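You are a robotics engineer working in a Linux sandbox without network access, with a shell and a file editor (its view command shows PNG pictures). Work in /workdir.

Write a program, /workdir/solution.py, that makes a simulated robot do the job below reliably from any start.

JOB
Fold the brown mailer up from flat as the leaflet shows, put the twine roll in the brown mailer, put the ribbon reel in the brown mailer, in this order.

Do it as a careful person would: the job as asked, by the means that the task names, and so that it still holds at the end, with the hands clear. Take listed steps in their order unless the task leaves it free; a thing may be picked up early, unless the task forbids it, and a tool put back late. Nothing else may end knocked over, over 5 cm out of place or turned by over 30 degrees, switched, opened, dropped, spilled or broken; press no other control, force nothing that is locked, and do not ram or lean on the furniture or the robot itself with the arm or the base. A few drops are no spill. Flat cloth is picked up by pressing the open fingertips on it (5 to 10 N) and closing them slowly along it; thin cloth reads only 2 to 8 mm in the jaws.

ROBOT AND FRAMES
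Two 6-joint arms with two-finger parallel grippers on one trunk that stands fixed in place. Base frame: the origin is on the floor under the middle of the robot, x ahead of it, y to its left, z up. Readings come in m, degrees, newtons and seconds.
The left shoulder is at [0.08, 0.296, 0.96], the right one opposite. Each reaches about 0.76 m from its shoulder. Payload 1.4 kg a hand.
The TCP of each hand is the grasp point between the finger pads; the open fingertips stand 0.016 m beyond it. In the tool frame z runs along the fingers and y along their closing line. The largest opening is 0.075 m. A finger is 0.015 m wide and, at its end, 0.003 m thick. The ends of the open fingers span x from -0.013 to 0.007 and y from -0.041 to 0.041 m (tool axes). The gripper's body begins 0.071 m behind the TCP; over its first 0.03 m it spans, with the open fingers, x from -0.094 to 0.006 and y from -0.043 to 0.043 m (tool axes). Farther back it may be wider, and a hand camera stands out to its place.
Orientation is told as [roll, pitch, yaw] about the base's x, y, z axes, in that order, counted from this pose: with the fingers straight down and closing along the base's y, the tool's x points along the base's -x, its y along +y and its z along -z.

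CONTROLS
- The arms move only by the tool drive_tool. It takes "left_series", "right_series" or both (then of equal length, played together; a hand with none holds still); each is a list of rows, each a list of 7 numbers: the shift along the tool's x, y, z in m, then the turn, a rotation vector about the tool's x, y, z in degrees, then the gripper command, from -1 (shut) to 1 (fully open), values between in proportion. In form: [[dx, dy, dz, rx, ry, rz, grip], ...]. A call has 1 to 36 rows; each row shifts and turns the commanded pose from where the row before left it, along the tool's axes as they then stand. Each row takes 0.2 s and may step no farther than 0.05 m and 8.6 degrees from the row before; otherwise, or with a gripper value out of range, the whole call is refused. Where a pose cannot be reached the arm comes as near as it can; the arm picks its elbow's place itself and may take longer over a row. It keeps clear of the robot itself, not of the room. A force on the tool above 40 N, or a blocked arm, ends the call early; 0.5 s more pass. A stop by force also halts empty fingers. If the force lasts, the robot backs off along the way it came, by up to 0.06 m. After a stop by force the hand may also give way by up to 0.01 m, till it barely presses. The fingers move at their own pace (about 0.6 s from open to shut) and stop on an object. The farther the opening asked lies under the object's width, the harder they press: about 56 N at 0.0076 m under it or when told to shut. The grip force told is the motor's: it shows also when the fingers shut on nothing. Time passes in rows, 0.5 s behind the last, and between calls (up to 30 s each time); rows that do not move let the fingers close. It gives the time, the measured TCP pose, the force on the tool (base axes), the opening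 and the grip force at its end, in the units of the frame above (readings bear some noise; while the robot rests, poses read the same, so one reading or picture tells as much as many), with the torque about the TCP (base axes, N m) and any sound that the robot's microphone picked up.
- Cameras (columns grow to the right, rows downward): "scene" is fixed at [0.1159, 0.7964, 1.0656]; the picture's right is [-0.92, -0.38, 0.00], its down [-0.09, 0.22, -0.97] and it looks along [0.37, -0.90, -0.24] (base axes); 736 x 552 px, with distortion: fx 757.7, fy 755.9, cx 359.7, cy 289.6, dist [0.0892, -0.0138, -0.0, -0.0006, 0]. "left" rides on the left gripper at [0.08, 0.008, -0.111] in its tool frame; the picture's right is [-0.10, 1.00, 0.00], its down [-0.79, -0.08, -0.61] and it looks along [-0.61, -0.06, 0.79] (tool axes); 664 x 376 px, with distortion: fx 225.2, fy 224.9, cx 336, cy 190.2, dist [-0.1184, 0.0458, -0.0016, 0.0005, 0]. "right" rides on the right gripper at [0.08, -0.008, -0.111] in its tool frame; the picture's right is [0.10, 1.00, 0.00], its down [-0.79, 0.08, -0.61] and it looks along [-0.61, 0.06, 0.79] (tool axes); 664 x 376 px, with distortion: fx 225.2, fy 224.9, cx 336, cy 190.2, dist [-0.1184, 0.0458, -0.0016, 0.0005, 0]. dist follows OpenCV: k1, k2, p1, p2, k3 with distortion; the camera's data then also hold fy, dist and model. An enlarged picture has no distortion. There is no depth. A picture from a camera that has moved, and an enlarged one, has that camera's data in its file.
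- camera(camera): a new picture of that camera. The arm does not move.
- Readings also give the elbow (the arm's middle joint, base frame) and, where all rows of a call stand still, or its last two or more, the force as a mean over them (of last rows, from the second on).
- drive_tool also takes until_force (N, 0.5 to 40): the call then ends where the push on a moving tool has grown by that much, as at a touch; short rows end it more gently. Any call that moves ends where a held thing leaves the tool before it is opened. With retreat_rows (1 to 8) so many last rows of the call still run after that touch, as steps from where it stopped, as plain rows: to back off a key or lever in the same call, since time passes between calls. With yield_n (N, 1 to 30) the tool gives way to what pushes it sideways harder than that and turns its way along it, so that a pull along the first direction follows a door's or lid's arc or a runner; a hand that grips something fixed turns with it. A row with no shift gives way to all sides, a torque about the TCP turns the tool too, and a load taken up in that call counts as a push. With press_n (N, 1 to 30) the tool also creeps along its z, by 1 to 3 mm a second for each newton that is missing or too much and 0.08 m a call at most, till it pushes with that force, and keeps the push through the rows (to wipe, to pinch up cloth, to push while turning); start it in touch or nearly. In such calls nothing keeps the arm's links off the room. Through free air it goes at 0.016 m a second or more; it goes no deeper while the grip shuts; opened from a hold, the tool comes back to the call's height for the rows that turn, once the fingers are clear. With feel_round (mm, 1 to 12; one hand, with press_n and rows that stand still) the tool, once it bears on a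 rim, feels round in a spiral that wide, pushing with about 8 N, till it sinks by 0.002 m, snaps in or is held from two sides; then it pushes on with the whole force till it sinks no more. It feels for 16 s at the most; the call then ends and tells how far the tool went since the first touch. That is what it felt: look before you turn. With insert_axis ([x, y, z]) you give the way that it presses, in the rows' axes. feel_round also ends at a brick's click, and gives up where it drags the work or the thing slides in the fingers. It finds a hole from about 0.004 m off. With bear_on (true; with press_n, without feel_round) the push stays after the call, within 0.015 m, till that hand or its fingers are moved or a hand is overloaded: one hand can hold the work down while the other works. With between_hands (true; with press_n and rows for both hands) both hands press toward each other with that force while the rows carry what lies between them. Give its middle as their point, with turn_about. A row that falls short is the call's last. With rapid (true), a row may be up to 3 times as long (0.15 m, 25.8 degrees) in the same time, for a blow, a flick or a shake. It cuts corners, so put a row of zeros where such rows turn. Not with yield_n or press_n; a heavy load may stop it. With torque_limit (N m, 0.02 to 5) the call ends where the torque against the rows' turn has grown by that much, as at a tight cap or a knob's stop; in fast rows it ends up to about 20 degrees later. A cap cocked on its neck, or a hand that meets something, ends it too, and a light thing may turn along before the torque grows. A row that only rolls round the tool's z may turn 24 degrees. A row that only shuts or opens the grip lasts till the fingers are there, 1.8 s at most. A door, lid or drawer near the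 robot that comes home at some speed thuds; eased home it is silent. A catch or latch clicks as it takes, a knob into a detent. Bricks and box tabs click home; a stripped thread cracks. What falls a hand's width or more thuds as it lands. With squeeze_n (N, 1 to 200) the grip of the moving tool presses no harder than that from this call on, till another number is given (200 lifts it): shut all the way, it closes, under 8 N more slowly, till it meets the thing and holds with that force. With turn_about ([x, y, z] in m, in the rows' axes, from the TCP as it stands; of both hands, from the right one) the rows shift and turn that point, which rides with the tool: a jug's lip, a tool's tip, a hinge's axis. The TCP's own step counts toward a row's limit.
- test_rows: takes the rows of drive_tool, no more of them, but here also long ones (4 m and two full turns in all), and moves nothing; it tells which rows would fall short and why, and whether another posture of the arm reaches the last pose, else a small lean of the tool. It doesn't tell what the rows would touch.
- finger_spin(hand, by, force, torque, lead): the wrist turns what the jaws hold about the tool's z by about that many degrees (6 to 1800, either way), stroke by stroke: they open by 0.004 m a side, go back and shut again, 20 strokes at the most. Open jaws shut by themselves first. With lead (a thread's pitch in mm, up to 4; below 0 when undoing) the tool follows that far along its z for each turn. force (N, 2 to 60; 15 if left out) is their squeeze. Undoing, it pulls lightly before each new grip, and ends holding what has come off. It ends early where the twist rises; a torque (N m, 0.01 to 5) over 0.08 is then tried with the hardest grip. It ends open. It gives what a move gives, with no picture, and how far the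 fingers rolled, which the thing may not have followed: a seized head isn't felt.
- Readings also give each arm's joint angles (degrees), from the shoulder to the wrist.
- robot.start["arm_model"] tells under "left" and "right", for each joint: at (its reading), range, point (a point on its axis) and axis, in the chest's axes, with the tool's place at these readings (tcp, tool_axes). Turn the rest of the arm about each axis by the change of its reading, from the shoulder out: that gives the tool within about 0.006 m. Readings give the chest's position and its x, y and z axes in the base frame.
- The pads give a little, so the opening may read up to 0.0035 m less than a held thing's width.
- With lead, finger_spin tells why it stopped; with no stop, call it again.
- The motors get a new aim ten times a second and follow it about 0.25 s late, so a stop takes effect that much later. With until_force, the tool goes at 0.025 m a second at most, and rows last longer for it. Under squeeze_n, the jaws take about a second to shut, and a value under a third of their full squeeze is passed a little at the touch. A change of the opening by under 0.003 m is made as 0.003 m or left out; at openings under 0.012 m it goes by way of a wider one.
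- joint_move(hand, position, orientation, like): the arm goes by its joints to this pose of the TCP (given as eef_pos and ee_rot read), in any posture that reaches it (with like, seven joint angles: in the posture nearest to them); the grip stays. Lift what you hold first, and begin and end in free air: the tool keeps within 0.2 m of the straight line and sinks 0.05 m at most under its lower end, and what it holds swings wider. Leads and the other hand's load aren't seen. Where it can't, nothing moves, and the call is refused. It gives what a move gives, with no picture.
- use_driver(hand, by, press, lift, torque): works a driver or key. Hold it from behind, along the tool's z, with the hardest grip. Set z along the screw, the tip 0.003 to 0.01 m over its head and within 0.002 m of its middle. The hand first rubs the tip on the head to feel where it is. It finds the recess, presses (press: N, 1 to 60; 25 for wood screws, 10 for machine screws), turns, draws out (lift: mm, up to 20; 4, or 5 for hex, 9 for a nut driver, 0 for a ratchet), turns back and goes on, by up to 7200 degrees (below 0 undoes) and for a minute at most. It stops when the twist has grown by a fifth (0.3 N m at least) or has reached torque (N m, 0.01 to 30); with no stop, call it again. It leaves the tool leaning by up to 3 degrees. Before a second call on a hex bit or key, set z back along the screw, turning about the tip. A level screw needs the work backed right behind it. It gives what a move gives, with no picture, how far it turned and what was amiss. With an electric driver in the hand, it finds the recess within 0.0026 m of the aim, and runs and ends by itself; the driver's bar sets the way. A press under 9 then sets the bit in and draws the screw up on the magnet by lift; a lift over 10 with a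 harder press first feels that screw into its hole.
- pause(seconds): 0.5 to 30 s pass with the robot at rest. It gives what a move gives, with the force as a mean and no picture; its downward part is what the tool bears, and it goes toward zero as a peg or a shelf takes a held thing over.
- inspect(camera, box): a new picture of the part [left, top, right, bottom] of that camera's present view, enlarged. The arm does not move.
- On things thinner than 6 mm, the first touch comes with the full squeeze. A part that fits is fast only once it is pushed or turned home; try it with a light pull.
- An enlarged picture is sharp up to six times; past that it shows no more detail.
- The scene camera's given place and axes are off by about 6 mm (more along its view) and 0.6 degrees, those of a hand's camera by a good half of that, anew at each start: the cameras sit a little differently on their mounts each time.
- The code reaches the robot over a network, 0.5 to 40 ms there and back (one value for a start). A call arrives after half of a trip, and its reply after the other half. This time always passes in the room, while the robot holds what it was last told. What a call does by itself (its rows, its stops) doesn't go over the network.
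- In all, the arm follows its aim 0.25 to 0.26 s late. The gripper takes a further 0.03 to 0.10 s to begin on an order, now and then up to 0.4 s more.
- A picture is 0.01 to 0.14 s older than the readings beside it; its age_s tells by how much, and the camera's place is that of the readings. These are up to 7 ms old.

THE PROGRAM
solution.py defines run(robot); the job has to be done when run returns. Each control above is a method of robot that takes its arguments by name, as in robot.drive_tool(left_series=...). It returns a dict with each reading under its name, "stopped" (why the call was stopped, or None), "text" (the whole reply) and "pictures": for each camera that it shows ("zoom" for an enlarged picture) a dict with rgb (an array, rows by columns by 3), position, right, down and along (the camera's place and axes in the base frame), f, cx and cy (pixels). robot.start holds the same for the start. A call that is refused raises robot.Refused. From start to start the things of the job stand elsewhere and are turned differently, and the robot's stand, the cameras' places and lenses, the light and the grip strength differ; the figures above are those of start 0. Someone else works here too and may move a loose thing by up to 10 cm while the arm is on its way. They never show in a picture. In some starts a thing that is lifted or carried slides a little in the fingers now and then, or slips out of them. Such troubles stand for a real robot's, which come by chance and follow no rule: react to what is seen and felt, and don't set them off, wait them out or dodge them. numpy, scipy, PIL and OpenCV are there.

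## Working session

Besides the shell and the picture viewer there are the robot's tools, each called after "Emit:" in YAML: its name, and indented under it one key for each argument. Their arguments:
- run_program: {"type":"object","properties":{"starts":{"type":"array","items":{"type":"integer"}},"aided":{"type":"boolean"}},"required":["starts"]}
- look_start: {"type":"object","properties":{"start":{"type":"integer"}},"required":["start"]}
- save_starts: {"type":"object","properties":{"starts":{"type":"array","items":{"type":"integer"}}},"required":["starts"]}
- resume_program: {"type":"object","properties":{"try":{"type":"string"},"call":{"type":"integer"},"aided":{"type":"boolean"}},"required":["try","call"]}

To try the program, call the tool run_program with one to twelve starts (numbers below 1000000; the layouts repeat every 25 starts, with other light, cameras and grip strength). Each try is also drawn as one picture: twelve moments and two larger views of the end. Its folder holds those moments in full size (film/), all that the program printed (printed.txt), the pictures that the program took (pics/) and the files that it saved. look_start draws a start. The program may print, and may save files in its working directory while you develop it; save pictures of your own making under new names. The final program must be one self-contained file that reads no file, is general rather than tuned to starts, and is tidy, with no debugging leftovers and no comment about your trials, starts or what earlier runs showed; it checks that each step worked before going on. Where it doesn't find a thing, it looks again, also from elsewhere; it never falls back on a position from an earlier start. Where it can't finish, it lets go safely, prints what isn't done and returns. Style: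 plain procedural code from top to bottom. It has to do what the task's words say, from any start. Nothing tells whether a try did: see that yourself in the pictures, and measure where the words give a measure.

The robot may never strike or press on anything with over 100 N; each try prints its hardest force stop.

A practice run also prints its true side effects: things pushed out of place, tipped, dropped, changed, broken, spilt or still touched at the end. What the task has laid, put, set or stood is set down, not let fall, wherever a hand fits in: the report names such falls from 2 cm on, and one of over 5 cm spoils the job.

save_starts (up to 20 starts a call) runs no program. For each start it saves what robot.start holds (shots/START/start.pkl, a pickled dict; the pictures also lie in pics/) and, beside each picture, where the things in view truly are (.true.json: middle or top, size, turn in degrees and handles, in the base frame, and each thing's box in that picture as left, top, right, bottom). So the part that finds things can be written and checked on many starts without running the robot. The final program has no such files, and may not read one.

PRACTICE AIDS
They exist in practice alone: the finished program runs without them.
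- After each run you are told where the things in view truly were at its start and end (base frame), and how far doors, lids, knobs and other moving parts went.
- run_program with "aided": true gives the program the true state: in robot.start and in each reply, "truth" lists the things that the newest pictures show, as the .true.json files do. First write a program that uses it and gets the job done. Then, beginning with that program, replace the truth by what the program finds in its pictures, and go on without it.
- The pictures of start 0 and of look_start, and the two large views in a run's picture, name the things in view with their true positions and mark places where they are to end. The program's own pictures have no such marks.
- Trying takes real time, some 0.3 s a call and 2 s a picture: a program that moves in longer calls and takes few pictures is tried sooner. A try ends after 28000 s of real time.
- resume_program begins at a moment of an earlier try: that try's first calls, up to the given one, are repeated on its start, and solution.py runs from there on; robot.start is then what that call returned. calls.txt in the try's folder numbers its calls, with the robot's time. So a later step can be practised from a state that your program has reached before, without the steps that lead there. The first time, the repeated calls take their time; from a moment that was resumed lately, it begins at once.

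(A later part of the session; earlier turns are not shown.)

```bash
cd /workdir && cp -r src src_062 && cat tmp/lg.sh && tmp/lg.sh 062 twine ribbo "64 65" 2>&1 | cut -c1-200
```

```text
#!/bin/bash
# lg.sh RUN FROM TO "starts" [exclude regex] [width]
for s in $4; do echo "=== $s"; sed -n "/MARK $2/,/MARK $3/p" runs/$1_start$s/log.txt | grep -v "^found\|^misfit\|MARK\|${5:-XXXX}" | sed 's/np.float64//; s/ t0//; s/|  |/|/; s/stopped in row//; s/the held thing left the tool.*/HELD/; s/  */ /g' | cut -c1-${6:-110} ; done
=== 64
 SEE43 right [454, 16] -96 d[2,0,-3] y0.4 267 0.98 F88 tuck19 B92 lid-9/-6 ri95/86 li95/85 ro91 rt85/94 lo92 l
sight ribbon reel 0.99 [ 638.29 -227.15] true[641, -225, 10] tilt0
 low 0.97 [ 637.34 -227.03] true[641, -225, 10] tilt0
gripped ribbon reel w52.8 true[641, -225, 10] tilt0 | M[-2,0,-1] y-0 r:[2,2,14] f[2,-1,0]
over box w52.8 true[438, -13, 80] tilt0 | r:[-15,-29,87] f[-3,-4,-1]
set down w52.8 true[448, -9, 13] tilt0 | r:[-5,-25,20] f[-3,-3,1]
put true[448, -9, 13] tilt0 | 
inside ribbon reel 0 10263
inside ribbon reel 0 10569
inside ribbon reel 0 9678
 SEE47 right [455, 15] -96 d[3,1,-2] y0.2 243 0.98 F88 tuck19 B92 lid-9/-6 ri95/86 li95/85 ro90 rt85/94 lo92 l
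sight ribbon reel 0.06 [ 568.24 -319.27] true[448, -9, 13] tilt0
CUT None ['an: row 9 (row 9: joint 4 at its end (1 is at the shoulder); short by 0.007 m and 0.0 degrees)']
Stopped, because the ribbon reel is not found. Not done: put the ribbon reel in the mailer.
=== 65
 SEE48 right [463, -30] -94 d[1,-2,-1] y0.3 269 0.98 F92 tuck18/14 B93/90 lid-10/-6 ri95/86 li95/84 ro91 rt85/
sight ribbon reel 1.0 [ 547.28 -351.07] true[549, -349, 10] tilt0
 low 1.0 [ 547.23 -348.9 ] true[549, -349, 10] tilt0
gripped ribbon reel w52.4 true[549, -351, 10] tilt0 | M[-1,2,-1] y-0 r:[-1,-1,11] f[-1,0,0]
over box w52.4 true[449, -57, 81] tilt0 | r:[-15,-27,83] f[-3,-1,1]
set down w52.4 true[458, -53, 13] tilt0 | r:[-6,-24,15] f[0,1,1]
put true[458, -52, 13] tilt0 | M[-3,2,-1] y-0 
inside ribbon reel 0 9463
inside ribbon reel 0 9566
inside ribbon reel 0 9030
 SEE52 right [464, -30] -94 d[3,-1,-2] y0.2 259 0.98 F92 tuck17/14 B92 lid-9/-6 ri95/86 li95/84 ro91 rt85/93 l
sight ribbon reel 0.16 [ 475.38 -430.3 ] true[458, -52, 13] tilt0
Stopped, because the ribbon reel is not found. Not done: put the ribbon reel in the mailer.
```

```bash
cd /workdir && tmp/lg.sh 062 ears ribbo "52" 2>&1 | cut -c1-170 | head -230
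```

```text
=== 52
 SEE26 left [446, -28] -88 d[-2,-2,-2] y0.2 239 0.96 F90/74 tuck24 B62 lid-2 ri13 li13
 around | M[2,2,-1] y-0 l:[33,85,37] f[-2,1,0]
 on ear w2.2 | lbe90 | l:[35,84,37] f[1,0,0]
 swung | B86 | l:[20,84,26] f[-2,3,3]
clamp w2.2 | l:[17,87,23] f[-2,1,18]
unpin | B88 | M[2,2,0] y-0 
 SEE27 right [448, -32] -88 d[2,-1,-1] y-0.2 238 0.98 F90/74 tuck22 B90 lid-4 ri13 li14
 upright 1.5 F92.7 B88.9 lfe95.7 lbe87.3 lt0.9 li12.8 rfe95.5 rbe85.9 rt0.7 | M[-1,3,0] y1 r:[-57,-75,37] f[0,
straight F86.8 ri11.5 | r:[-95,-151,68] f[-4,3,-3]
 SEE28 right [451, -33] -86 d[2,-2,-1] y0.5 240 0.99 F90/87 tuck22 B92 lid-4/-0 ri13 li14
 (-101, (3.9000000000000004)) w36 [-104. 5.] | M[-2,2,0] y-0 
 (-96, 24) w36 [-100. 24.] | ro6 rt3 ri16 | 
 (-76, 32) w29 [-84. 33.] | ro8 rt8 ri24 | M[-2,2,0] y1 
 deep w23.4 d-6.3 x4.0 | ro21 rt4 ri16 | M[-3,0,0] y-1 
 deep w15.4 d-2.8 x4.0 | lbe89 | M[-4,-1,0] y-2 
 deep w15.4 d-0.6 x7.8 | 
 clamped w2.6 d4.0 | rt18 ri2 | M[-4,-2,0] y-2 r:[-10,-44,23] f[-4,0,3]
 roll 22 48 w2.9 | B90 ro20 ri5 | M[-4,-1,0] y-2 r:[-9,-48,21] f[0,3,0]
 roll 10 45 w2.9 | ro8 rt33 | M[-4,-2,-1] y-3 r:[-12,-51,9] f[-2,3,5]
 roll 6 32 w3.2 | ro1 rt52 | M[-6,-3,-1] y-3 r:[-14,-50,4] f[8,1,0]
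 roll 5 18 w3.2 | ro-0 rt67 | r:[-14,-50,2] f[-3,0,4]
 roll 4 4 w3.2 | rt79 | r:[-14,-49,3] f[-2,0,5]
 roll 3 -8 w2.9 | rt89 ri8 | M[-5,-3,-1] y-3 r:[-14,-49,3] f[-3,0,8]
 roll 3 -16 w2.9 | rt95 ri10 | r:[-13,-49,4] f[-3,0,8]
 lifted w2.6 | ro30 rt61 ri6 | M[-3,-1,1] y-2 t1 r:[-5,-41,36] f[1,-1,-3]
top | B92 rt54 ri11 | M[-3,-1,0] y-2 r:[-19,-51,99] f[-4,-2,-3]
 SEE29 right [450, -32] -88 d[2,0,-1] y0.5 225 0.97 F90/87 tuck20 B92 lid-1 ri13 li14 ro12 rt52
 (-62, (5.0)) w75 [-64. 7.] | ro12 | M[-2,1,0] y-1 
 (-50, (5.0)) w75 [-54. 7.] | 
 (-44, 17) w75 [-48. 17.] | ro17 | 
 (-36, 28) w75 [-42. 25.] | ro27 | 
 (-22, 37) w75 [-27. 39.] | rbe88 ro52 | 
 (-2, 39) w75 [-7. 41.] | rw-3 ro78 rt49 | 
 (-2, 38) w58 [-5. 39.] | ro80 | M[-3,0,0] y-1 
 (-2, 37) w45 [-3. 40.] | ro83 rt64 ri21 | M[-3,1,-1] y-1 
 (-2, 36) w35 [-2. 40.] | rw-1 ro85 rt76 ri35 | 
CUT 5 (right hand): HELD
CUT 4 (left hand): the arm was blocked; the commanded pose []
 (-2, 34) w26 [-0. 47.] | lbe87 rfe89 ro87 rt87 ri39 | M[-5,3,0] y1 
 (-2, 25) w26 [ 4. 26.] | rbe90 ro90 rt99 ri52 | M[-5,3,-1] y1 
 shut 7 w20.2 lo0.9 rfe89.4 rbe89.5 ro89.6 rt98.1 ri60.6 | r:[-5,11,27] f[1,1,0]
 shut 12 w19.8 rt97.4 ri61.8 | r:[-5,11,27] f[1,2,2]
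 shut 25 w19.2 rt95.8 ri64.1 | r:[-5,10,27] f[2,2,2]
 shut 45 w18.6 rt92.7 ri68.2 | r:[-5,10,27] f[-1,0,2]
 let up w24.6 ri64.5 | 
 shut 12 w19.2 rt92.0 ri69.6 | r:[-6,10,26] f[1,1,2]
 shut 25 w18.2 rt90.0 ri72.2 | r:[-6,10,26] f[1,1,1]
 shut 45 w16.3 rt81.9 ri83.5 | M[-5,3,0] y1 r:[-6,10,26] f[-1,-1,2]
 let up w22.4 ri79.9 | 
 shut 12 w16.3 rt81.2 ri85.2 | r:[-7,9,26] f[0,-1,2]
 shut 25 w15.7 rt79.6 ri87.6 | r:[-7,9,26] f[-1,-2,1]
 shut 45 w13.8 rfe90.0 ro90.5 rt73.7 ri96.2 | r:[-7,9,26] f[-1,-1,2]
 let up w19.5 rt72.6 ri97.9 | 
 shut 12 w13.4 ri99.2 | M[-5,3,-1] y1 r:[-8,8,25] f[0,0,2]
 shut 25 w11.8 rt70.4 ri103.5 | r:[-8,8,25] f[0,0,2]
 shut 45 w8.6 rt68.4 ri111.6 | M[-6,2,-1] y1 r:[-8,7,25] f[0,1,2]
 eased w9.3 | 
 down 9 w9.3 ro89.9 rt70.5 ri109.6 | r:[-10,6,14] f[1,0,10]
 down 15 w9.3 | r:[-17,5,2] f[1,1,11]
 again ri104.8 | M[-5,2,0] y1 r:[-13,5,19] f[0,0,-1]
 shut 7 w9.0 rt69.9 ri110.2 | r:[-13,5,20] f[-1,-1,-1]
 eased w9.0 | 
 down 9 w9.0 | M[-5,2,-1] y1 r:[-15,6,16] f[-3,-2,15]
 down 15 w9.0 | r:[-16,6,15] f[-2,0,20]
 again rt71.1 ri102.9 | M[-5,2,0] y1 r:[-12,6,19] f[0,1,-2]
 shut 7 w8.6 rt69.7 ri110.3 | r:[-13,5,19] f[1,2,0]
 eased w8.6 | 
 down 9 w8.6 | M[-5,2,-1] y1 r:[-15,5,16] f[-2,-1,13]
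 down 15 w8.6 | r:[-16,5,14] f[-2,-1,19]
 again rt71.0 ri102.6 | M[-5,2,0] y1 r:[-11,6,19] f[1,1,-2]
 shut 7 w9.0 rt69.4 ri110.6 | r:[-12,5,19] f[2,2,0]
 eased w9.0 | 
 down 9 w9.0 | M[-5,2,-1] y1 r:[-14,5,16] f[-1,0,14]
 down 15 w9.0 rt70.1 ri109.9 | r:[-15,6,14] f[-1,1,19]
closed 0 | ro52 rt55 ri64 | M[-5,2,0] y2 
 SEE30 right [451, -28] -85 d[1,-1,-1] y0.2 197 1.01 F90/86 tuck20 B91 lid-1 ri65 li14 ro52 rt45/55
 SEE31 right [452, -28] -85 d[1,0,0] y0.2 214 1.01 F90/86 tuck19 B91 lid-1 ri65 li14 ro52 rt46/55
 (-62, (12.0)) w75 [-62. 14.] | rbe88 | 
 (-50, (12.0)) w75 [-50. 15.] | 
 (-44, 17) w75 [-42. 18.] | 
 (-36, 28) w75 [-31. 31.] | 
 (-22, 37) w75 [-16. 42.] | ro68 | 
 (-2, 39) w75 [-4. 41.] | rbe89 ro83 | 
 (-2, 38) w53 [-2. 37.] | ro84 | M[-3,-1,0] y-1 t1 
 (-2, 37) w44 [-2. 34.] | M[-3,-1,0] y-1 
 (-2, 36) w35 [-1. 34.] | rt50 ri76 | 
 (-2, 34) w25 [-1. 35.] | ro87 rt53 ri96 | M[-3,-1,-1] y-1 
 (-2, 25) w26 [-1. 23.] | rt58 ri99 | 
 shut 7 w9.0 ro90.5 rt59.5 ri119.9 | M[-3,-1,0] y-1 r:[-9,4,21] f[1,0,0]
 eased w9.0 rt60.3 ri119.2 | 
 down 9 w9.0 rt63.5 ri116.2 | M[-3,-1,-1] y-1 r:[-11,5,14] f[-1,0,10]
 down 15 w9.0 rt65.7 ri114.1 | r:[-15,4,7] f[3,2,10]
 again ro89.3 rt68.2 ri103.0 | M[-3,-1,0] y-1 r:[-10,7,21] f[0,1,-2]
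 shut 7 w9.3 ro90.0 ri111.3 | r:[-10,5,21] f[-2,-1,1]
 down 9 w9.0 rt69.1 | M[-3,-1,-1] y-1 r:[-11,5,16] f[-2,0,12]
 down 15 w9.3 rt69.7 ri110.4 | r:[-14,4,6] f[-1,0,11]
 again ro89.4 ri102.9 | M[-3,-1,0] y-1 r:[-10,5,21] f[0,0,-2]
 shut 7 w9.0 ro90.0 ri110.6 | M[-3,-1,0] y-0 r:[-10,4,21] f[-1,1,0]
 eased w9.0 | 
 down 9 w9.0 | M[-3,-1,-1] y-0 r:[-12,5,18] f[-2,0,13]
 down 15 w9.0 | r:[-13,5,16] f[-2,0,19]
 again ro89.4 ri102.9 | M[-3,-1,0] y-0 r:[-8,6,22] f[0,0,-2]
 shut 7 w9.0 ro90.0 ri110.7 | r:[-9,5,22] f[1,1,1]
 eased w9.0 | 
 down 9 w9.0 lbe86.7 | M[-3,-1,-1] y-0 r:[-11,5,19] f[-3,-1,14]
 down 15 w9.0 | r:[-12,5,18] f[-2,0,20]
closed 0 | ro52 rt53 ri66 | M[-3,-1,0] y-0 
 SEE32 right [451, -27] -85 d[2,0,-1] y0.1 214 1.02 F89/86 tuck20 B91 lid-1 ri69/66 li14 ro52 rt51/53
 SEE33 right [450, -27] -85 d[1,-1,0] y0.2 211 1.02 F90/86 tuck20 B91 lid-1 ri70/66 li14 ro52 rt52
 (-62, (12.0)) w75 [-61. 16.] | rbe88 | 
 (-50, (12.0)) w75 [-50. 15.] | 
 (-44, 17) w75 [-42. 18.] | 
 (-36, 28) w75 [-30. 31.] | 
 (-22, 37) w75 [-17. 43.] | ro69 | 
 (-2, 39) w75 [-3. 41.] | rbe89 ro86 | 
 (-2, 38) w51 [-0. 38.] | lbe89 | M[-3,-2,0] y-2 
 (-2, 37) w44 [-0. 34.] | M[-3,-3,0] y-2 
 (-2, 36) w33 [ 1. 32.] | ro88 rt48 ri82 | M[-3,-3,-1] y-2 
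 (-2, 34) w27 [ 1. 35.] | rt51 ri95 | 
 (-2, 25) w27 [-2. 23.] | rt56 ri101 | 
 shut 7 w9.0 lbe88.9 rt59.7 ri119.8 | M[-3,-2,0] y-2 r:[-11,5,22] f[0,0,0]
 eased w9.0 | 
 down 9 w9.0 rt60.6 ri118.9 | M[-3,-2,-1] y-2 r:[-12,5,19] f[-2,0,16]
 down 15 w9.0 rt61.7 ri117.9 | r:[-13,5,18] f[-3,-1,19]
 again ro89.4 rt65.5 ri106.3 | M[-3,-2,0] y-2 r:[-8,6,22] f[-1,1,-2]
 shut 7 w9.0 ro90.2 rt66.2 ri113.7 | r:[-8,5,22] f[1,1,-1]
 eased w9.0 | 
 down 9 w9.0 lbe88.3 | M[-3,-2,-1] y-2 r:[-10,6,20] f[-3,1,14]
 down 15 w9.0 rt67.3 ri112.7 | r:[-12,5,18] f[-4,-2,20]
 again ro89.4 rt68.5 ri103.9 | M[-3,-2,0] y-2 r:[-7,6,23] f[0,0,-3]
 shut 7 w9.0 ro90.0 ri111.0 | r:[-8,5,23] f[1,-1,-1]
 eased w9.0 | 
 down 9 w9.0 | M[-3,-2,-1] y-2 r:[-9,5,20] f[-4,-1,15]
 down 15 w9.0 rt69.3 | M[-3,-2,-1] y-1 r:[-11,6,18] f[-1,0,19]
 again ro89.3 ri102.2 | M[-3,-2,0] y-1 r:[-8,6,22] f[1,0,-3]
 shut 7 w9.3 ro90.0 ri110.9 | r:[-8,5,22] f[2,0,1]
 down 9 w9.3 | M[-3,-2,-1] y-1 r:[-9,5,16] f[-1,-1,11]
 down 15 w9.3 | r:[-13,5,6] f[2,1,11]
closed 0 | ro87 rt68 ri81 | 
 SEE34 right [448, -26] -87 d[2,1,-1] y-0.5 209 1.02 F90/86 tuck20 B92 lid-2 ri95 li14 ro88 rt85/66
 on top | rt72 ri73 | M[-2,-1,-1] y1 r:[-10,19,53] f[-6,0,5]
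 seat 8 rfe89.4 ro86.3 rt72.6 ri70.6 | r:[-11,19,52] f[0,1,8]
 seat 16 rt76.1 ri64.1 | r:[-13,18,49] f[0,1,15]
seated | rt73 | 
clamp wall w8.6 | ro90 rt65 ri115 | r:[-5,5,18] f[0,-1,20]
unpin | lbe84 | M[-2,-1,0] y1 
 SEE35 left [446, -22] -87 d[-2,-2,-2] y-0.4 245 0.93 F90/86 tuck28 B92 lid-5 ri95/115 li15/13 ro97/90 rt85/65
 (-101, (4.525040807045032)) w36 [-103. 6.] | M[2,2,0] y0 
 (-96, 24) w36 [-97. 23.] | lo6 lt3 li18 | 
 (-76, 32) w30 [-80. 29.] | lo10 lt7 li24 | 
 deep w24.3 d-3.4 x4.0 | lo23 lt3 li16 | 
 deep w14.7 d-0.8 x4.0 | lo27 | 
 deep w14.7 d0.2 x6.2 | 
 clamped w3.2 d3.8 | lt11 li6 | l:[8,-45,21] f[1,0,1]
 roll 22 48 w3.2 | lo25 lt13 | l:[7,-48,20] f[-1,3,0]
 roll 10 45 w3.5 | lo12 lt29 | M[2,2,-1] y0 l:[9,-51,8] f[1,1,-1]
 roll 6 32 w3.5 | lo4 lt52 li4 | l:[9,-54,1] f[-3,2,3]
 roll 5 18 w3.5 | lo-0 lt69 | l:[10,-53,-1] f[1,0,5]
 roll 4 4 w2.9 | lt82 | l:[10,-53,0] f[1,-2,7]
 roll 3 -8 w2.9 | lt92 | l:[10,-52,2] f[3,-3,8]
 roll 3 -16 w2.9 | lt98 li7 | l:[9,-51,3] f[1,-1,8]
 lifted w2.6 | lo32 lt60 rt67 ri113 | M[2,2,1] y0 t1 l:[8,-42,34] f[0,-3,-2]
top | B90 lt56 li12 | M[2,2,0] y0 l:[15,-48,100] f[-1,-1,-2]
 SEE36 left [448, -22] -86 d[-2,0,-3] y0.1 266 0.99 F89/86 tuck23 B90 lid-3 ri95/114 li14 ro96/90 rt85/66 lo13
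 (-62, (5.0)) w75 [-62. 5.] | lo13 | M[2,0,0] y-0 
 (-50, (5.0)) w75 [-50. 6.] | 
 (-44, 17) w75 [-45. 13.] | lo19 | 
 (-36, 28) w75 [-39. 24.] | lo33 | M[2,0,0] y-0 t1 
 (-22, 37) w75 [-23. 37.] | lbe86 lo58 | M[2,0,1] y-0 t1 
 (-2, 39) w75 [-1. 41.] | lbe90 lo90 | M[2,0,0] y-0 
 (-2, 38) w57 [-2. 37.] | 
 (-2, 37) w44 [-1. 34.] | lt66 li16 | 
 (-2, 36) w35 [-1. 37.] | lt85 li21 | M[2,0,-1] y-0 
 (-2, 34) w26 [ 0. 37.] | lt98 li36 | 
 (-2, 25) w26 [-1. 28.] | lfe94 li48 | 
 shut 7 w19.5 lfe90.9 lbe89.4 lo89.4 lt97.6 li61.5 ro90.2 rt66.6 ri113.3 | l:[6,8,26] f[-2,2,1]
 shut 12 w19.5 | l:[6,8,26] f[-1,1,1]
 shut 25 w18.2 lt92.0 li68.6 | l:[6,8,26] f[-1,0,2]
 shut 45 w17.6 lo90.3 lt89.0 li72.4 | l:[6,8,26] f[0,0,2]
 let up w23.7 lfe89.2 lo88.4 lt89.7 li65.6 | M[2,0,0] y-0 
 shut 12 w18.2 lo89.2 lt91.7 li70.0 | M[2,0,-1] y-0 l:[6,8,26] f[0,0,0]
 shut 25 w17.6 lo89.9 lt88.2 li74.0 | l:[6,8,26] f[0,0,2]
 shut 45 w16.6 lfe89.8 lt84.0 li79.6 | M[2,0,0] y-0 l:[6,8,26] f[0,-1,1]
 let up w22.7 lfe89.2 lo88.2 lt84.7 li72.5 | M[2,0,-1] y-0 
 shut 12 w17.0 lo89.2 lt85.5 li78.9 | l:[6,7,26] f[1,0,2]
 shut 25 w16.0 lfe89.8 lo90.3 lt80.6 li84.7 | l:[6,8,26] f[2,-1,2]
 shut 45 w14.7 lbe90.1 lt77.7 li89.2 | l:[6,7,26] f[2,-2,2]
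 let up w21.1 lfe89.2 lbe89.3 lo88.2 lt78.9 li80.6 | 
 shut 12 w15.7 lo89.3 lt80.3 li86.9 | l:[6,7,26] f[0,0,2]
 shut 25 w14.1 lfe90.0 lbe90.0 lo90.4 lt75.2 li93.5 | l:[6,7,26] f[1,-1,2]
 shut 45 w8.6 lt66.9 li113.0 | M[2,1,-1] y-0 l:[6,5,26] f[0,-2,3]
 eased w8.6 | 
 down 9 w8.6 | l:[7,4,24] f[3,-2,16]
 down 15 w8.6 | l:[8,3,24] f[1,-2,22]
 again lfe89.3 lbe89.3 lo88.9 lt74.7 li95.1 rt67.2 | M[2,1,0] y-0 l:[5,7,24] f[-1,1,-2]
 shut 7 w9.0 lo89.9 lt70.6 li109.5 | M[2,1,-1] y-0 l:[5,5,23] f[0,0,1]
 eased w9.0 | 
 down 9 w9.0 ri112.7 | l:[7,5,22] f[-3,2,13]
 down 15 w9.0 | l:[8,4,21] f[-1,0,19]
 again lo88.9 lt72.0 li96.9 | M[2,1,0] y-0 l:[5,8,25] f[-7,6,-4]
 shut 7 w9.0 lo89.9 lt70.7 li109.4 | M[2,1,-1] y-0 l:[5,4,23] f[0,0,0]
 eased w9.0 | 
 down 9 w9.0 | l:[7,4,22] f[1,-2,14]
 down 15 w9.0 | l:[7,3,21] f[2,-2,19]
 again lo89.0 lt74.8 li95.6 | M[2,1,0] y-0 l:[6,6,23] f[-1,2,-2]
 shut 7 w9.0 lo89.9 lt71.1 li109.0 | M[2,1,-1] y-0 l:[6,4,23] f[0,0,0]
 eased w9.0 | 
 down 9 w9.0 | l:[7,4,22] f[2,-1,14]
 down 15 w9.0 lt71.7 | l:[9,4,21] f[2,-3,20]
closed 0 | lfe88 lo52 lt55 li63 | M[2,1,0] y-0 
 SEE37 left [449, -23] -87 d[-1,-1,-2] y-0.3 213 0.93 F90/86 tuck28 B87 lid-3 ri95/112 li65 ro98/90 rt86/68 lo
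 SEE38 left [449, -23] -87 d[-1,-1,-3] y-0.3 216 0.94 F93/86 tuck28 B87 lid-4 ri95/112 li65 ro98/90 rt86/68 lo
 (-62, (12.0)) w75 [-63. 12.] | lbe84 | 
 (-50, (12.0)) w75 [-50. 13.] | 
 (-44, 17) w75 [-44. 16.] | 
 (-36, 28) w75 [-31. 33.] | 
 (-22, 37) w75 [-16. 45.] | lbe87 lo71 | 
 (-2, 39) w75 [-1. 42.] | lfe90 lbe90 lo90 | 
 (-2, 38) w59 [-1. 35.] | lo89 | 
 (-2, 37) w44 [-4. 32.] | lo85 | 
 (-2, 36) w36 [-5. 33.] | lbe88 lo81 lt59 li67 | 
 (-2, 34) w28 [-0. 33.] | lo89 lt68 li75 | M[1,2,-1] y0 
 (-2, 25) w26 [-1. 22.] | lt74 li82 | 
 shut 7 w9.3 lt70.4 li109.6 rt68.1 ri111.9 | l:[11,3,21] f[-2,3,0]
 down 9 w9.3 lt83.9 li96.6 | l:[12,3,12] f[0,0,7] heard: click
closed 1 | M[1,2,0] y0 
 SEE39 left [450, -21] -87 d[-3,-1,-3] y-0.0 214 0.93 F89 tuck28 B88 lid-5 ri95/112 li95 ro96/90 rt85/68 lo91 
 on top | M[3,1,-1] y0 l:[12,16,51] f[5,-1,8]
 seat 8 F87.7 lt85.7 li93.5 | l:[13,17,49] f[0,0,8]
```

```bash
cd /workdir && for s in 50 53 54 55 57 58 64 65 67 73; do echo "== $s"; grep -E "^  (shut|let up|eased|down|again)|^closed|click" runs/062_start$s/log.txt | awk '{ t=$1; if($1=="let"){t="L"} else if($1=="shut"){t="s"$2":"$3} else if($1=="down"){t="d"$2":"$3} else if($1=="eased"){t="e:"$2} else if($1=="again"){t="AG"} else if($1=="closed"){t="CLOSED"$2"\n"}; if($0~/click/) t=t"*CLICK*"; printf "%s ", t}'; done
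```

```text
== 50
s7:w19.8 s12:w19.5 s25:w17.0 s45:w9.0 e:w9.0 d9:w9.0 d15:w9.0 AG s7:w9.6 d9:w10.2*CLICK* CLOSED1
 s7:w19.5 s12:w19.2 s25:w18.0 s45:w8.7 e:w8.7 d9:w8.4 d15:w8.4 AG s7:w8.7 e:w8.7 d9:w8.7 d15:w8.7 AG s7:w8.7 e:w8.7 d9:w8.7 d15:w8.7 AG s7:w9.3 d9:w9.3*CLICK* CLOSED1
 == 53
s7:w20.9 s12:w20.2 s25:w17.5 s45:w9.0 e:w9.7 d9:w9.9*CLICK* CLOSED1
 s7:w19.4 s12:w19.3 s25:w17.6 s45:w15.7 L s12:w16.4 s25:w14.6 s45:w8.6 e:w8.6 d9:w9.5*CLICK* CLOSED1
 == 54
s7:w20.8 s12:w20.2 s25:w18.9 s45:w9.1 e:w9.7 d9:w9.9*CLICK* CLOSED1
 s7:w21.1 s12:w20.4 s25:w19.6 s45:w17.7 L s12:w18.2 s25:w17.2 s45:w15.5 L s12:w15.9 s25:w13.7 s45:w8.6 e:w8.6 d9:w9.6*CLICK* CLOSED1
 == 55
s7:w11.2 s12:w9.2 d9:w9.6 d15:w9.6 AG s7:w9.6 d9:w9.6 d15:w10.0 AG s7:w9.6 d9:w9.6 d15:w9.6 AG s7:w8.8 e:w8.8 d9:w8.8 d15:w8.8 CLOSED0
 s7:w10.0 d9:w9.6 d15:w10.0 AG s7:w9.6 d9:w9.6 d15:w10.0 AG s7:w9.2 d9:w9.2 d15:w9.6 AG s7:w9.2 d9:w9.6 d15:w9.6 CLOSED0
 s7:w20.0 s12:w19.6 s25:w18.4 s45:w16.4 L s12:w17.2 s25:w16.4 s45:w15.2 L s12:w16.8 s25:w16.0 s45:w8.4 e:w8.4 d9:w8.4 d15:w8.4 AG s7:w8.8 e:w8.8 d9:w8.8 d15:w8.8 AG s7:w9.2 d9:w8.8 d15:w8.8 AG s7:w9.2 d9:w9.2*CLICK* CLOSED1
 == 57
s7:w19.4 s12:w19.4 s25:w18.2 s45:w15.8 L s12:w16.8 s25:w16.1 s45:w9.1 e:w9.8 d9:w10.1*CLICK* CLOSED1
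 s7:w20.2 s12:w19.4 s25:w18.7 s45:w17.8 L s12:w18.5 s25:w17.8 s45:w8.9 e:w8.6 d9:w8.6 d15:w8.6 AG s7:w9.1 e:w9.1 d9:w9.4*CLICK* CLOSED1
 == 58
s7:w20.2 s12:w20.2 s25:w18.9 s45:w9.0 e:w9.0 d9:w9.0 d15:w9.0 AG s7:w11.5 s12:w9.3 d9:w9.9*CLICK* CLOSED1
 s7:w19.8 s12:w19.8 s25:w18.9 s45:w17.9 L s12:w18.2 s25:w17.9 s45:w16.6 L s12:w17.6 s25:w16.6 s45:w14.4 L s12:w15.4 s25:w14.1 s45:w8.6 e:w8.6 d9:w8.6 d15:w8.6 AG s7:w8.6 e:w8.6 d9:w8.6 d15:w8.6 AG s7:w9.0 e:w9.0 d9:w9.0 d15:w9.0 AG s7:w9.3 d9:w9.3*CLICK* CLOSED1
 == 64
s7:w21.5 s12:w21.5 s25:w9.5 d9:w9.9*CLICK* CLOSED1
 s7:w19.9 s12:w19.9 s25:w19.2 s45:w16.8 L s12:w18.0 s25:w17.3 s45:w15.3 L s12:w16.5 s25:w15.3 s45:w8.5 e:w9.2 d9:w9.5*CLICK* CLOSED1
 == 65
s7:w20.8 s12:w20.2 s25:w17.6 s45:w9.0 e:w9.0 d9:w9.0 d15:w8.8 AG s7:w9.2 d9:w10.0*CLICK* CLOSED1
 s7:w18.6 s12:w18.6 s25:w18.2 s45:w17.2 L s12:w18.0 s25:w17.6 s45:w16.4 L s12:w17.6 s25:w16.8 s45:w16.0 L s12:w16.8 s25:w15.6 s45:w14.0 L s12:w14.6 s25:w13.4 s45:w8.6 e:w8.6 d9:w8.6 d15:w8.6 AG s7:w9.0 e:w9.2 d9:w9.4*CLICK* CLOSED1
 == 67
s7:w21.2 s12:w21.2 s25:w19.8 s45:w9.4 d9:w10.1*CLICK* CLOSED1
 s7:w19.8 s12:w19.4 s25:w18.7 s45:w18.0 L s12:w18.7 s25:w17.6 s45:w16.9 L s12:w17.6 s25:w16.6 s45:w14.4 L s12:w15.5 s25:w13.3 s45:w8.6 e:w9.4 d9:w9.4*CLICK* CLOSED1
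 == 73
s7:w20.8 s12:w20.1 s25:w17.7 s45:w15.4 L s12:w15.5 s25:w9.8 d9:w10.4*CLICK* CLOSED1
 s7:w19.6 s12:w19.1 s25:w18.5 s45:w17.0 L s12:w18.0 s25:w17.0 s45:w15.5 L s12:w15.5 s25:w14.9 s45:w11.6 L s12:w13.4 s25:w12.6 s45:w8.6 e:w9.2 d9:w9.3*CLICK* CLOSED1
 
```

```bash
cd /workdir && tmp/lg.sh 062 turned ribbo "74" 2>&1 | cut -c1-170 | grep -v "press\|  top" | head -150
```

```text
=== 74
 SEE14 right [432, 20] -91 d[2,-3,-3] y0.4 242 0.92 F88 tuck14 B69 lid-2
 top 62.3 50.4 | ri5 | M[1,3,0] y-0 r:[-22,10,-2] f[-3,-4,20]
cracked 62.3 | F83 | M[-1,3,-1] y-1 
 SEE15 right [433, 19] -92 d[3,-2,-2] y0.6 253 0.93 F86 tuck15/12 B68 lid-2 ri5
 top 62.6 56.2 | rt12 ri30 | M[2,2,0] y-1 r:[-22,12,0] f[-3,-5,19]
cracked 62.6 | rt1 ri9 | M[-1,2,0] y-1 
 SEE16 right [433, 16] -92 d[3,-2,-2] y0.2 249 0.92 F87/82 tuck16/12 B68 lid-2 ri10
 top 60.5 52.2 | rt7 ri40 | M[3,2,0] y-0 r:[-21,10,-1] f[-2,-5,21]
cracked 60.5 | rt1 ri15 | M[-7,4,0] y-2 
 SEE17 right [435, 20] -94 d[3,-2,-2] y0.6 245 0.92 F87/82 tuck15 B68 lid-1 ri17
 SEE18 left [436, 25] -94 d[-2,-2,-2] y0.4 240 0.91 F88/82 tuck13 B69 lid-2 ri16
 top 65.0 58.3 | lt13 li25 | M[-2,1,0] y-0 l:[19,13,0] f[-3,-1,17]
cracked 65.0 | lt1 li6 | 
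 SEE19 left [437, 28] -93 d[-3,-1,-2] y-0.1 225 0.9 F88/82 tuck14 B69 lid-3/-0 ri16 li7
 top 61.0 51.1 | lt9 li36 | l:[19,9,-1] f[2,-5,19]
cracked 61.0 | B67 lt0 li15 | M[3,0,0] y0 
 SEE20 left [435, 27] -93 d[-2,-1,-2] y-0.1 231 0.91 F86/82 tuck13 B68 lid-1 ri17 li16
hold | M[2,1,-1] y0 l:[-14,38,1] f[-4,1,23]
 SEE21 right [433, 23] -93 d[3,-3,-1] y0.2 205 0.87 F86/82 tuck18 B68 lid-4 ri17 li16
 ear 128 | B69 rbe125 | M[-3,3,-1] y-0 r:[28,-62,33] f[-2,-3,1]
 ear 149 short 1 | B63 rbe140 | r:[41,-55,33] f[-1,-1,1]
right back ear | B60 rbe67 | r:[29,-165,54] f[0,3,-3]
 ear 128 | F77 rfe142 | r:[-29,-64,26] f[-2,-5,3]
 ear 141 short 6 | F74 rfe155 | r:[-33,-58,26] f[2,-1,0]
 ear 147 short -3 | rfe167 | r:[-38,-55,25] f[2,1,0]
right front ear | rfe100 | M[-3,4,-1] y-0 r:[-31,-165,54] f[3,0,-3]
 SEE22 right [434, 22] -93 d[2,-3,-1] y0.1 205 0.86 F90/74 tuck21 B61 lid-4 ri17 li16
 ear seen right back ear 0.24 0.14
 ear seen right front ear 1.0 0.86
unpin | M[-2,3,-1] y-0 
hold | M[-2,4,-1] y-0 r:[-14,-38,2] f[-3,-3,22]
 SEE23 left [436, 26] -94 d[-2,-2,-1] y-0.4 207 0.9 F88/74 tuck19 B62 lid-5 ri17 li16
 ear 128 | B70 lbe126 | M[2,2,-1] y0 l:[29,62,31] f[-1,0,2]
 ear 149 short 1 | B63 lbe141 | l:[41,55,32] f[-2,3,2]
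left back ear | lbe84 | l:[28,165,52] f[4,-1,-6]
 ear 128 | F77 lfe146 | l:[-28,63,22] f[3,1,-1]
 ear 141 short 3 | F75 lfe161 | l:[-35,57,23] f[2,1,-1]
 ear 144 short -2 | lfe165 | l:[-37,54,24] f[2,1,-2]
left front ear | lfe100 | M[1,2,-1] y0 l:[-31,166,51] f[-3,-2,-1]
 SEE24 left [437, 27] -94 d[-2,-1,-2] y-0.3 223 0.95 F90/75 tuck19 B65 lid-5 ri17 li15
 ear seen left back ear 0.59 0.02
 ear seen left front ear 0.96 0.76
 SEE25 left [438, 28] -93 d[-2,-1,-2] y-0.2 228 0.96 F89/75 tuck19 B65 lid-5 ri17 li15
 around | M[2,1,-1] y0 l:[33,86,36] f[-2,0,0]
 on ear w2.2 | lbe89 | l:[34,85,35] f[0,1,0]
 swung | B86 | l:[21,86,25] f[1,-1,4]
clamp w2.2 | l:[15,86,21] f[-4,0,19]
unpin | M[2,2,0] y0 
 SEE26 right [437, 23] -93 d[2,-2,-2] y0.4 223 0.93 F90/75 tuck23 B88 lid-4 ri16 li16
 upright 1.5 F92.7 B87.3 lfe99.4 lbe87.9 li14.8 rfe100.0 rbe67.2 rt0.8 | M[-2,3,0] y-0 r:[-56,-75,37] f[-4,-2,
straight F87.6 ri15.1 | r:[-91,-150,68] f[1,3,-7]
 SEE27 right [438, 22] -92 d[2,-2,-2] y1.0 221 0.92 F90 tuck24 B88 lid-4/-0 ri16 li16
 (-101, (4.840521098630149)) w36 [-102. 7.] | M[-2,2,0] y-1 
 (-96, 24) w36 [-98. 24.] | ro5 rt2 ri19 | 
 (-76, 32) w30 [-80. 31.] | ro9 rt6 ri26 | 
 deep w24.7 d-5.4 x4.0 | lbe91 ro13 ri22 | M[-6,-1,0] y-3 
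 deep w14.0 d-3.1 x4.0 | M[-6,-2,0] y-4 t1 
 deep w13.9 d-0.4 x8.0 | 
 clamped w2.9 d3.4 | lbe92 rt12 ri17 | M[-7,-3,0] y-4 r:[-14,-47,17] f[1,-2,0]
 roll 22 48 w3.1 | M[-7,-2,0] y-4 r:[-13,-50,16] f[2,3,0]
 roll 10 45 w3.1 | ro5 rt21 ri20 | r:[-13,-52,7] f[2,3,4]
 roll 6 32 w3.2 | ro-0 rt37 | M[-7,-3,-1] y-5 r:[-15,-51,3] f[1,1,2]
 roll 5 18 w3.4 | rt50 ri22 | r:[-15,-49,3] f[-1,0,6]
 roll 4 4 w3.4 | rt64 | r:[-15,-48,4] f[-2,0,8]
 roll 3 -8 w3.4 | rt78 ri19 | r:[-14,-47,4] f[-4,-2,10]
 roll 3 -16 w3.4 | rt86 | r:[-14,-48,5] f[-3,-2,10]
 lifted w3.1 | lo3 rbe69 ro12 rt71 ri12 | M[-6,-1,4] y-4 t3 r:[-8,-44,30] f[1,-2,-4]
top | lo2 rt48 ri17 | M[-6,-2,1] y-4 t1 r:[-15,-50,102] f[0,-1,-2]
 SEE28 right [436, 26] -96 d[2,-1,-2] y0.5 204 0.91 F88 tuck15 B90 lid-2 ri14/17 li16 ro3 rt51
 (-62, (5.0)) w75 [-65. 7.] | B89 ro1 | M[-2,1,0] y-0 t1 
 (-50, (5.0)) w75 [-55. 6.] | 
 (-44, 17) w75 [-53. 11.] | ro5 | M[-3,0,0] y-0 t1 
 (-36, 28) w75 [-49. 16.] | ro11 | M[-4,-1,1] y-1 t1 
 (-22, 37) w75 [-41. 17.] | lbe96 | M[-10,-3,1] y-3 t1 
 (-2, 39) w75 [-26. 12.] | lbe100 | M[-25,-4,0] y-6 
 (-2, 38) w62 [-23. 11.] | ro9 | M[-28,-4,0] y-6 
 (-2, 37) w45 [-22. 13.] | lbe102 rt51 | M[-29,-4,0] y-6 
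 (-2, 36) w35 [-20. 23.] | lbe105 rw-2 rt72 | M[-33,-8,0] y-9 
 (-2, 34) w26 [-9. 32.] | rbe73 rt91 ri24 | 
 (-2, 25) w26 [-9. 24.] | ro2 rt100 | M[-33,-8,-1] y-9 
 shut 7 w11.3 B90.0 lbe105.3 lo0.9 rbe72.6 rt86.7 ri17.5 | M[-33,-8,0] y-9 r:[-18,-13,24] f[-3,0,4]
 shut 12 w4.0 lbe103.5 rt77.7 | M[-31,-6,0] y-8 r:[-13,-21,24] f[-3,-3,4]
 eased w4.3 ri18.1 | 
 down 9 w4.5 rt72.7 ri23.2 | r:[-15,-22,13] f[-2,-3,12]
 down 15 w4.7 rt69.0 ri26.5 | r:[-17,-23,5] f[0,-1,14]
 again ro7.4 rt69.6 ri19.7 | M[-31,-5,0] y-7 r:[-14,-17,16] f[0,-3,-2]
 shut 7 w4.7 ro6.8 rt73.9 ri13.9 | M[-31,-6,0] y-8 r:[-15,-21,15] f[0,-3,-1]
 eased w3.6 lbe102.5 ro7.6 rt72.4 ri14.8 | M[-30,-4,0] y-7 
 down 9 w4.0 ro-0.2 rt74.7 ri20.5 | M[-31,-5,0] y-7 r:[-15,-23,6] f[-1,-4,9]
 down 15 w4.1 rt73.7 ri21.8 | r:[-17,-22,5] f[1,-2,14]
 again ro8.6 rt71.1 ri20.0 | r:[-12,-16,16] f[1,-1,-2]
 shut 7 w3.8 ro7.1 rt73.5 ri14.6 | r:[-13,-22,15] f[0,-1,-1]
 eased w4.1 rt72.9 | 
 down 9 w4.3 B90.6 lbe103.3 ro-0.1 rt74.8 ri20.5 | M[-31,-5,-1] y-7 r:[-16,-22,7] f[-1,-3,9]
 down 15 w4.3 | r:[-17,-22,4] f[2,1,13]
 again ro8.1 rt70.1 ri19.4 | r:[-13,-16,17] f[0,-1,-3]
 shut 7 w4.0 ro6.6 rt74.5 ri13.8 | r:[-14,-21,16] f[1,-1,0]
 eased w4.1 | 
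 down 9 w4.3 ro-0.1 ri20.4 | r:[-16,-22,7] f[-1,-3,9]
 down 15 w4.3 rt73.5 ri22.0 | r:[-18,-22,5] f[1,-1,14]
closed 0 | rt54 ri17 | 
 SEE29 right [429, 42] -103 d[16,-1,0] y-0.2 137 0.55 F86 tuck16 B87/91 lid-3 ri17 li16 ro19 rt48/54
 SEE30 right [430, 51] -103 d[7,-2,-1] y0.8 174 0.76 F89 tuck19 B88/91 lid-3 ri23/17 li16 ro2 rt55
 SEE31 right [431, 56] -103 d[1,-2,-2] y1.0 210 0.97 F90 tuck20 B91 lid-3 ri18 li16 ro0 rt53
 (-62, (5.0)) w75 [-65. 6.] | M[-1,2,-1] y-1 
 (-50, (5.0)) w75 [-56. 4.] | 
 (-44, 17) w75 [-55. 9.] | ro4 | 
 (-36, 28) w75 [-54. 13.] | ro8 | 
 (-22, 37) w75 [-50. 13.] | M[-5,1,-1] y-2 
 (-2, 39) w75 [-35. 6.] | lbe109 ro6 | M[-14,-3,-1] y-5 
 (-2, 38) w56 [-33. 6.] | M[-14,-4,-1] y-5 
 (-2, 37) w44 [-33. 6.] | ro9 rt56 | M[-15,-4,-1] y-6 
 (-2, 36) w36 [-35. 14.] | lbe111 rbe75 ro12 rt69 | M[-15,-5,0] y-6 
 (-2, 34) w29 [-32. 24.] | rt90 | M[-15,-5,-1] y-6 
 (-2, 25) w26 [-31. 21.] | ro10 rt97 | 
 shut 7 w3.6 lbe110.1 rbe75.7 rt82.9 ri16.4 | r:[-16,-36,12] f[-1,-1,1]
 eased w3.8 | M[-15,-5,0] y-6 
 down 9 w4.0 rt82.1 ri17.6 | M[-15,-5,-1] y-6 r:[-18,-36,9] f[-1,-4,13]
 down 15 w4.1 | r:[-20,-37,4] f[3,-1,12]
 again ro7.0 rt80.1 ri19.2 | M[-15,-5,0] y-6 r:[-14,-30,14] f[-1,-3,-1]
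 shut 7 w3.4 ro5.2 rt82.2 ri11.7 | M[-14,-4,0] y-6 r:[-14,-36,13] f[-1,-6,0]
 eased w3.6 | 
 down 9 w3.8 ro-0.2 rt83.3 ri16.3 | M[-15,-4,-1] y-6 r:[-16,-36,6] f[1,-3,10]
 down 15 w4.0 | r:[-17,-37,4] f[1,-3,14]
CUT None ['an: row 5 (row 5: the arm would meet the other arm; short by 0.009 m and 2.0 degrees)']
CUT None ['an: row 1 (row 1: the arm would meet the other arm; short by 0.019 m and 4.0 degrees)']
CUT None ['an: row 1 (row 1: the arm would meet the other arm; short by 0.004 m and 1.0 degrees)']
 again rt70.5 ri20.0 | r:[-15,-39,6] f[0,-6,6]
CUT None ['an: row 1 (row 1: the arm would meet the other arm; short by 0.005 m and 1.0 degrees)']
 shut 7 w15.7 | r:[-15,-39,6] f[0,-6,6]
CUT None ['an: row 1 (row 1: the arm would meet the other arm; short by 0.005 m and 1.0 degrees)']
 shut 12 w3.8 rt83.6 ri16.0 | r:[-15,-37,6] f[1,3,6]
 eased w3.8 rt86.9 ri12.8 | M[-14,-4,-1] y-6 
CUT None ['an: row 1 (row 1: the arm would meet the other arm; short by 0.008 m and 1.0 degrees)']
 down 9 w3.8 | r:[-15,-37,6] f[-1,-5,6]
CUT None ['an: row 1 (row 1: the arm would meet the other arm; short by 0.008 m and 1.0 degrees)']
 down 15 w3.8 | r:[-15,-37,6] f[-1,-4,6]
CUT None ['an: row 1 (row 1: the arm would meet the other arm; short by 0.01 m and 2.0 degrees)']
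CUT None ['an: row 1 (row 1: the arm would meet the other arm; short by 0.019 m and 4.0 degrees)']
CUT None ['an: row 1 (row 1: the arm would meet the other arm; short by 0.004 m and 1.0 degrees)']
 again rt71.9 ri19.3 | M[-15,-4,-1] y-6 r:[-14,-38,6] f[1,-4,5]
CUT None ['an: row 1 (row 1: the arm would meet the other arm; short by 0.005 m and 1.0 degrees)']
 shut 7 w15.7 | r:[-14,-38,6] f[0,-3,6]
CUT None ['an: row 1 (row 1: the arm would meet the other arm; short by 0.005 m and 1.0 degrees)']
 shut 12 w4.0 rt84.3 ri15.6 | r:[-14,-37,6] f[-3,-8,6]
 eased w3.8 rt86.8 ri12.7 | M[-14,-4,-1] y-6 
CUT None ['an: row 1 (row 1: the arm would meet the other arm; short by 0.008 m and 1.0 degrees)']
 down 9 w3.8 | r:[-14,-36,6] f[-2,-3,6]
CUT None ['an: row 1 (row 1: the arm would meet the other arm; short by 0.009 m and 1.0 degrees)']
```

```bash
cd /workdir && for s in 50 52 53 54 55 57 58 64 65 67 73 74; do echo "== $s"; sed -n '/MARK ajar/,/MARK ears/p' runs/062_start$s/log.txt | grep -E "ear" | sed 's/ t0//; s/|  |/|/; s/M\[[^]]*\] y[-0-9]*//; s/ f\[.*//; s/  */ /g' | awk '/back ear \|/ || /seen/ || /front ear \|/ || /ear 149/ {printf "%s ;", $0} END{print ""}' | sed 's/ear seen//g; s/right/R/g; s/left/L/g; s/ ear//g' | cut -c1-520; done
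```

```text
== 50
 149 short -4 | B61 rbe140 | r:[44,-55,34] ;R back | rbe83 | r:[33,-165,54] ;R front | rfe96 | r:[-29,-166,52] ;  R back 0.78 0.07 ;  R front 1.0 0.79 ; 149 short -2 | B62 lbe149 | l:[42,54,33] ;L back | lbe89 | l:[29,164,50] ;L front | lfe99 | l:[-31,163,49] ;  L back 0.25 0.0 ;  L front 0.82 0.76 ;
== 52
 149 short -1 | B62 rbe144 | r:[42,-55,34] ;R back | rbe86 | r:[27,-165,53] ;R front | rfe96 | r:[-31,-165,53] ;  R back 0.74 0.06 ;  R front 0.98 0.85 ; 149 short -2 | B63 lbe142 | l:[41,52,33] ;L back | lbe84 | l:[31,163,54] ;L front | lfe96 | l:[-29,165,54] ;  L back 0.48 0.0 ;  L front 0.69 0.83 ;
== 53
 149 short -1 | B62 rbe145 | r:[40,-52,34] ;R back | rbe87 | r:[28,-164,54] ;R front | rfe96 | r:[-31,-162,54] ;  R back 0.65 0.02 ;  R front 0.98 0.85 ; 149 short -3 | B62 lbe147 | l:[43,55,32] ;L back | lbe87 | l:[32,166,53] ;L front | lfe98 | l:[-29,167,51] ;  L back 0.41 0.06 ;  L front 0.67 0.8 ;
== 54
 149 short -4 | B63 rbe142 | r:[43,-53,33] ;R back | rbe85 | r:[30,-164,51] ;R front | rfe94 | r:[-32,-164,51] ;  R back 0.67 0.04 ;  R front 1.0 0.84 ; 149 short 0 | B64 lbe144 | l:[41,54,33] ;L back | lbe86 | l:[28,164,50] ;L front | lfe98 | l:[-31,165,52] ;  L back 0.57 0.0 ;  L front 0.93 0.84 ;
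== 55
 149 short 0 | B63 rbe142 | r:[41,-54,35] ;R back | rbe85 | r:[28,-164,55] ;R front | rfe95 | r:[-32,-165,51] ;  R back 0.67 0.01 ;  R front 0.99 0.86 ; 149 short -3 | B62 lbe146 | l:[42,52,34] ;L back | lbe87 | l:[32,165,53] ;L front | lfe95 | l:[-32,166,52] ;  L back 0.5 0.0 ;  L front 0.78 0.84 ;
== 57
 149 short -2 | B62 rbe146 | r:[42,-54,33] ;R back | rbe86 | r:[33,-166,50] ;R front | rfe97 | r:[-31,-165,50] ;  R back 0.62 0.0 ;  R front 1.0 0.87 ; 149 short -3 | B62 lbe144 | l:[42,54,32] ;L back | lbe84 | l:[32,166,53] ;L front | lfe97 | l:[-30,165,52] ;  L back 0.24 0.01 ;  L front 0.62 0.75 ;
== 58
 149 short -3 | B61 rbe143 | r:[43,-55,35] ;R back | rbe85 | r:[32,-166,54] ;R front | rfe98 | r:[-31,-166,51] ;  R back 0.71 0.03 ;  R front 1.0 0.86 ; 149 short -1 | B62 lbe147 | l:[42,56,33] ;L back | lbe88 | l:[29,165,52] ;L front | lfe97 | l:[-32,166,53] ;  L back 0.27 0.01 ;  L front 0.69 0.77 ;
== 64
 149 short -3 | B64 rbe142 | r:[42,-52,35] ;R back | rbe84 | r:[31,-166,57] ;R front | rfe95 | r:[-32,-165,56] ;  R back 0.73 0.08 ;  R front 0.75 0.83 ; 149 short -1 | B64 lbe149 | l:[41,52,30] ;L back | lbe89 | l:[27,165,50] ;L front | lfe98 | l:[-31,166,50] ;  L back 0.56 0.0 ;  L front 0.65 0.83 ;L front | lfe99 | l:[-33,164,50] ;  L front 0.67 0.81 ;
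== 65
 149 short 2 | B64 rbe141 | r:[40,-55,31] ;R back | rbe85 | r:[28,-164,51] ;R front | rfe95 | r:[-32,-165,50] ;  R back 0.69 0.02 ;  R front 0.99 0.9 ; 149 short 0 | B64 lbe141 | l:[40,53,33] ;L back | lbe84 | l:[29,164,54] ;L front | lfe97 | l:[-31,162,53] ;  L back 0.62 0.0 ;  L front 0.89 0.87 ;
== 67
 149 short -1 | B62 rbe146 | r:[41,-54,33] ;R back | rbe87 | r:[31,-162,54] ;R front | rfe95 | r:[-31,-165,51] ;  R back 0.72 0.0 ;  R front 0.98 0.84 ; 149 short -3 | B64 lbe146 | l:[42,51,33] ;L back | lbe87 | l:[30,161,51] ;L front | lfe98 | l:[-31,162,52] ;  L back 0.54 0.0 ;  L front 0.74 0.78 ;
== 73
 149 short 1 | B64 rbe139 | r:[41,-54,32] ;R back | rbe83 | r:[28,-168,52] ;R front | rfe97 | r:[-32,-166,52] ;  R back 0.67 0.0 ;  R front 0.92 0.81 ; 149 short -1 | B63 lbe145 | l:[41,52,33] ;L back | lbe86 | l:[29,161,55] ;L front | lfe98 | l:[-30,163,51] ;  L back 0.46 0.0 ;  L front 0.8 0.85 ;
== 74
 149 short 1 | B63 rbe140 | r:[41,-55,33] ;R back | B60 rbe67 | r:[29,-165,54] ;R front | rfe100 | r:[-31,-165,54] ;  R back 0.24 0.14 ;  R front 1.0 0.86 ; 149 short 1 | B63 lbe141 | l:[41,55,32] ;L back | lbe84 | l:[28,165,52] ;L front | lfe100 | l:[-31,166,51] ;  L back 0.59 0.02 ;  L front 0.96 0.76 ;
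```

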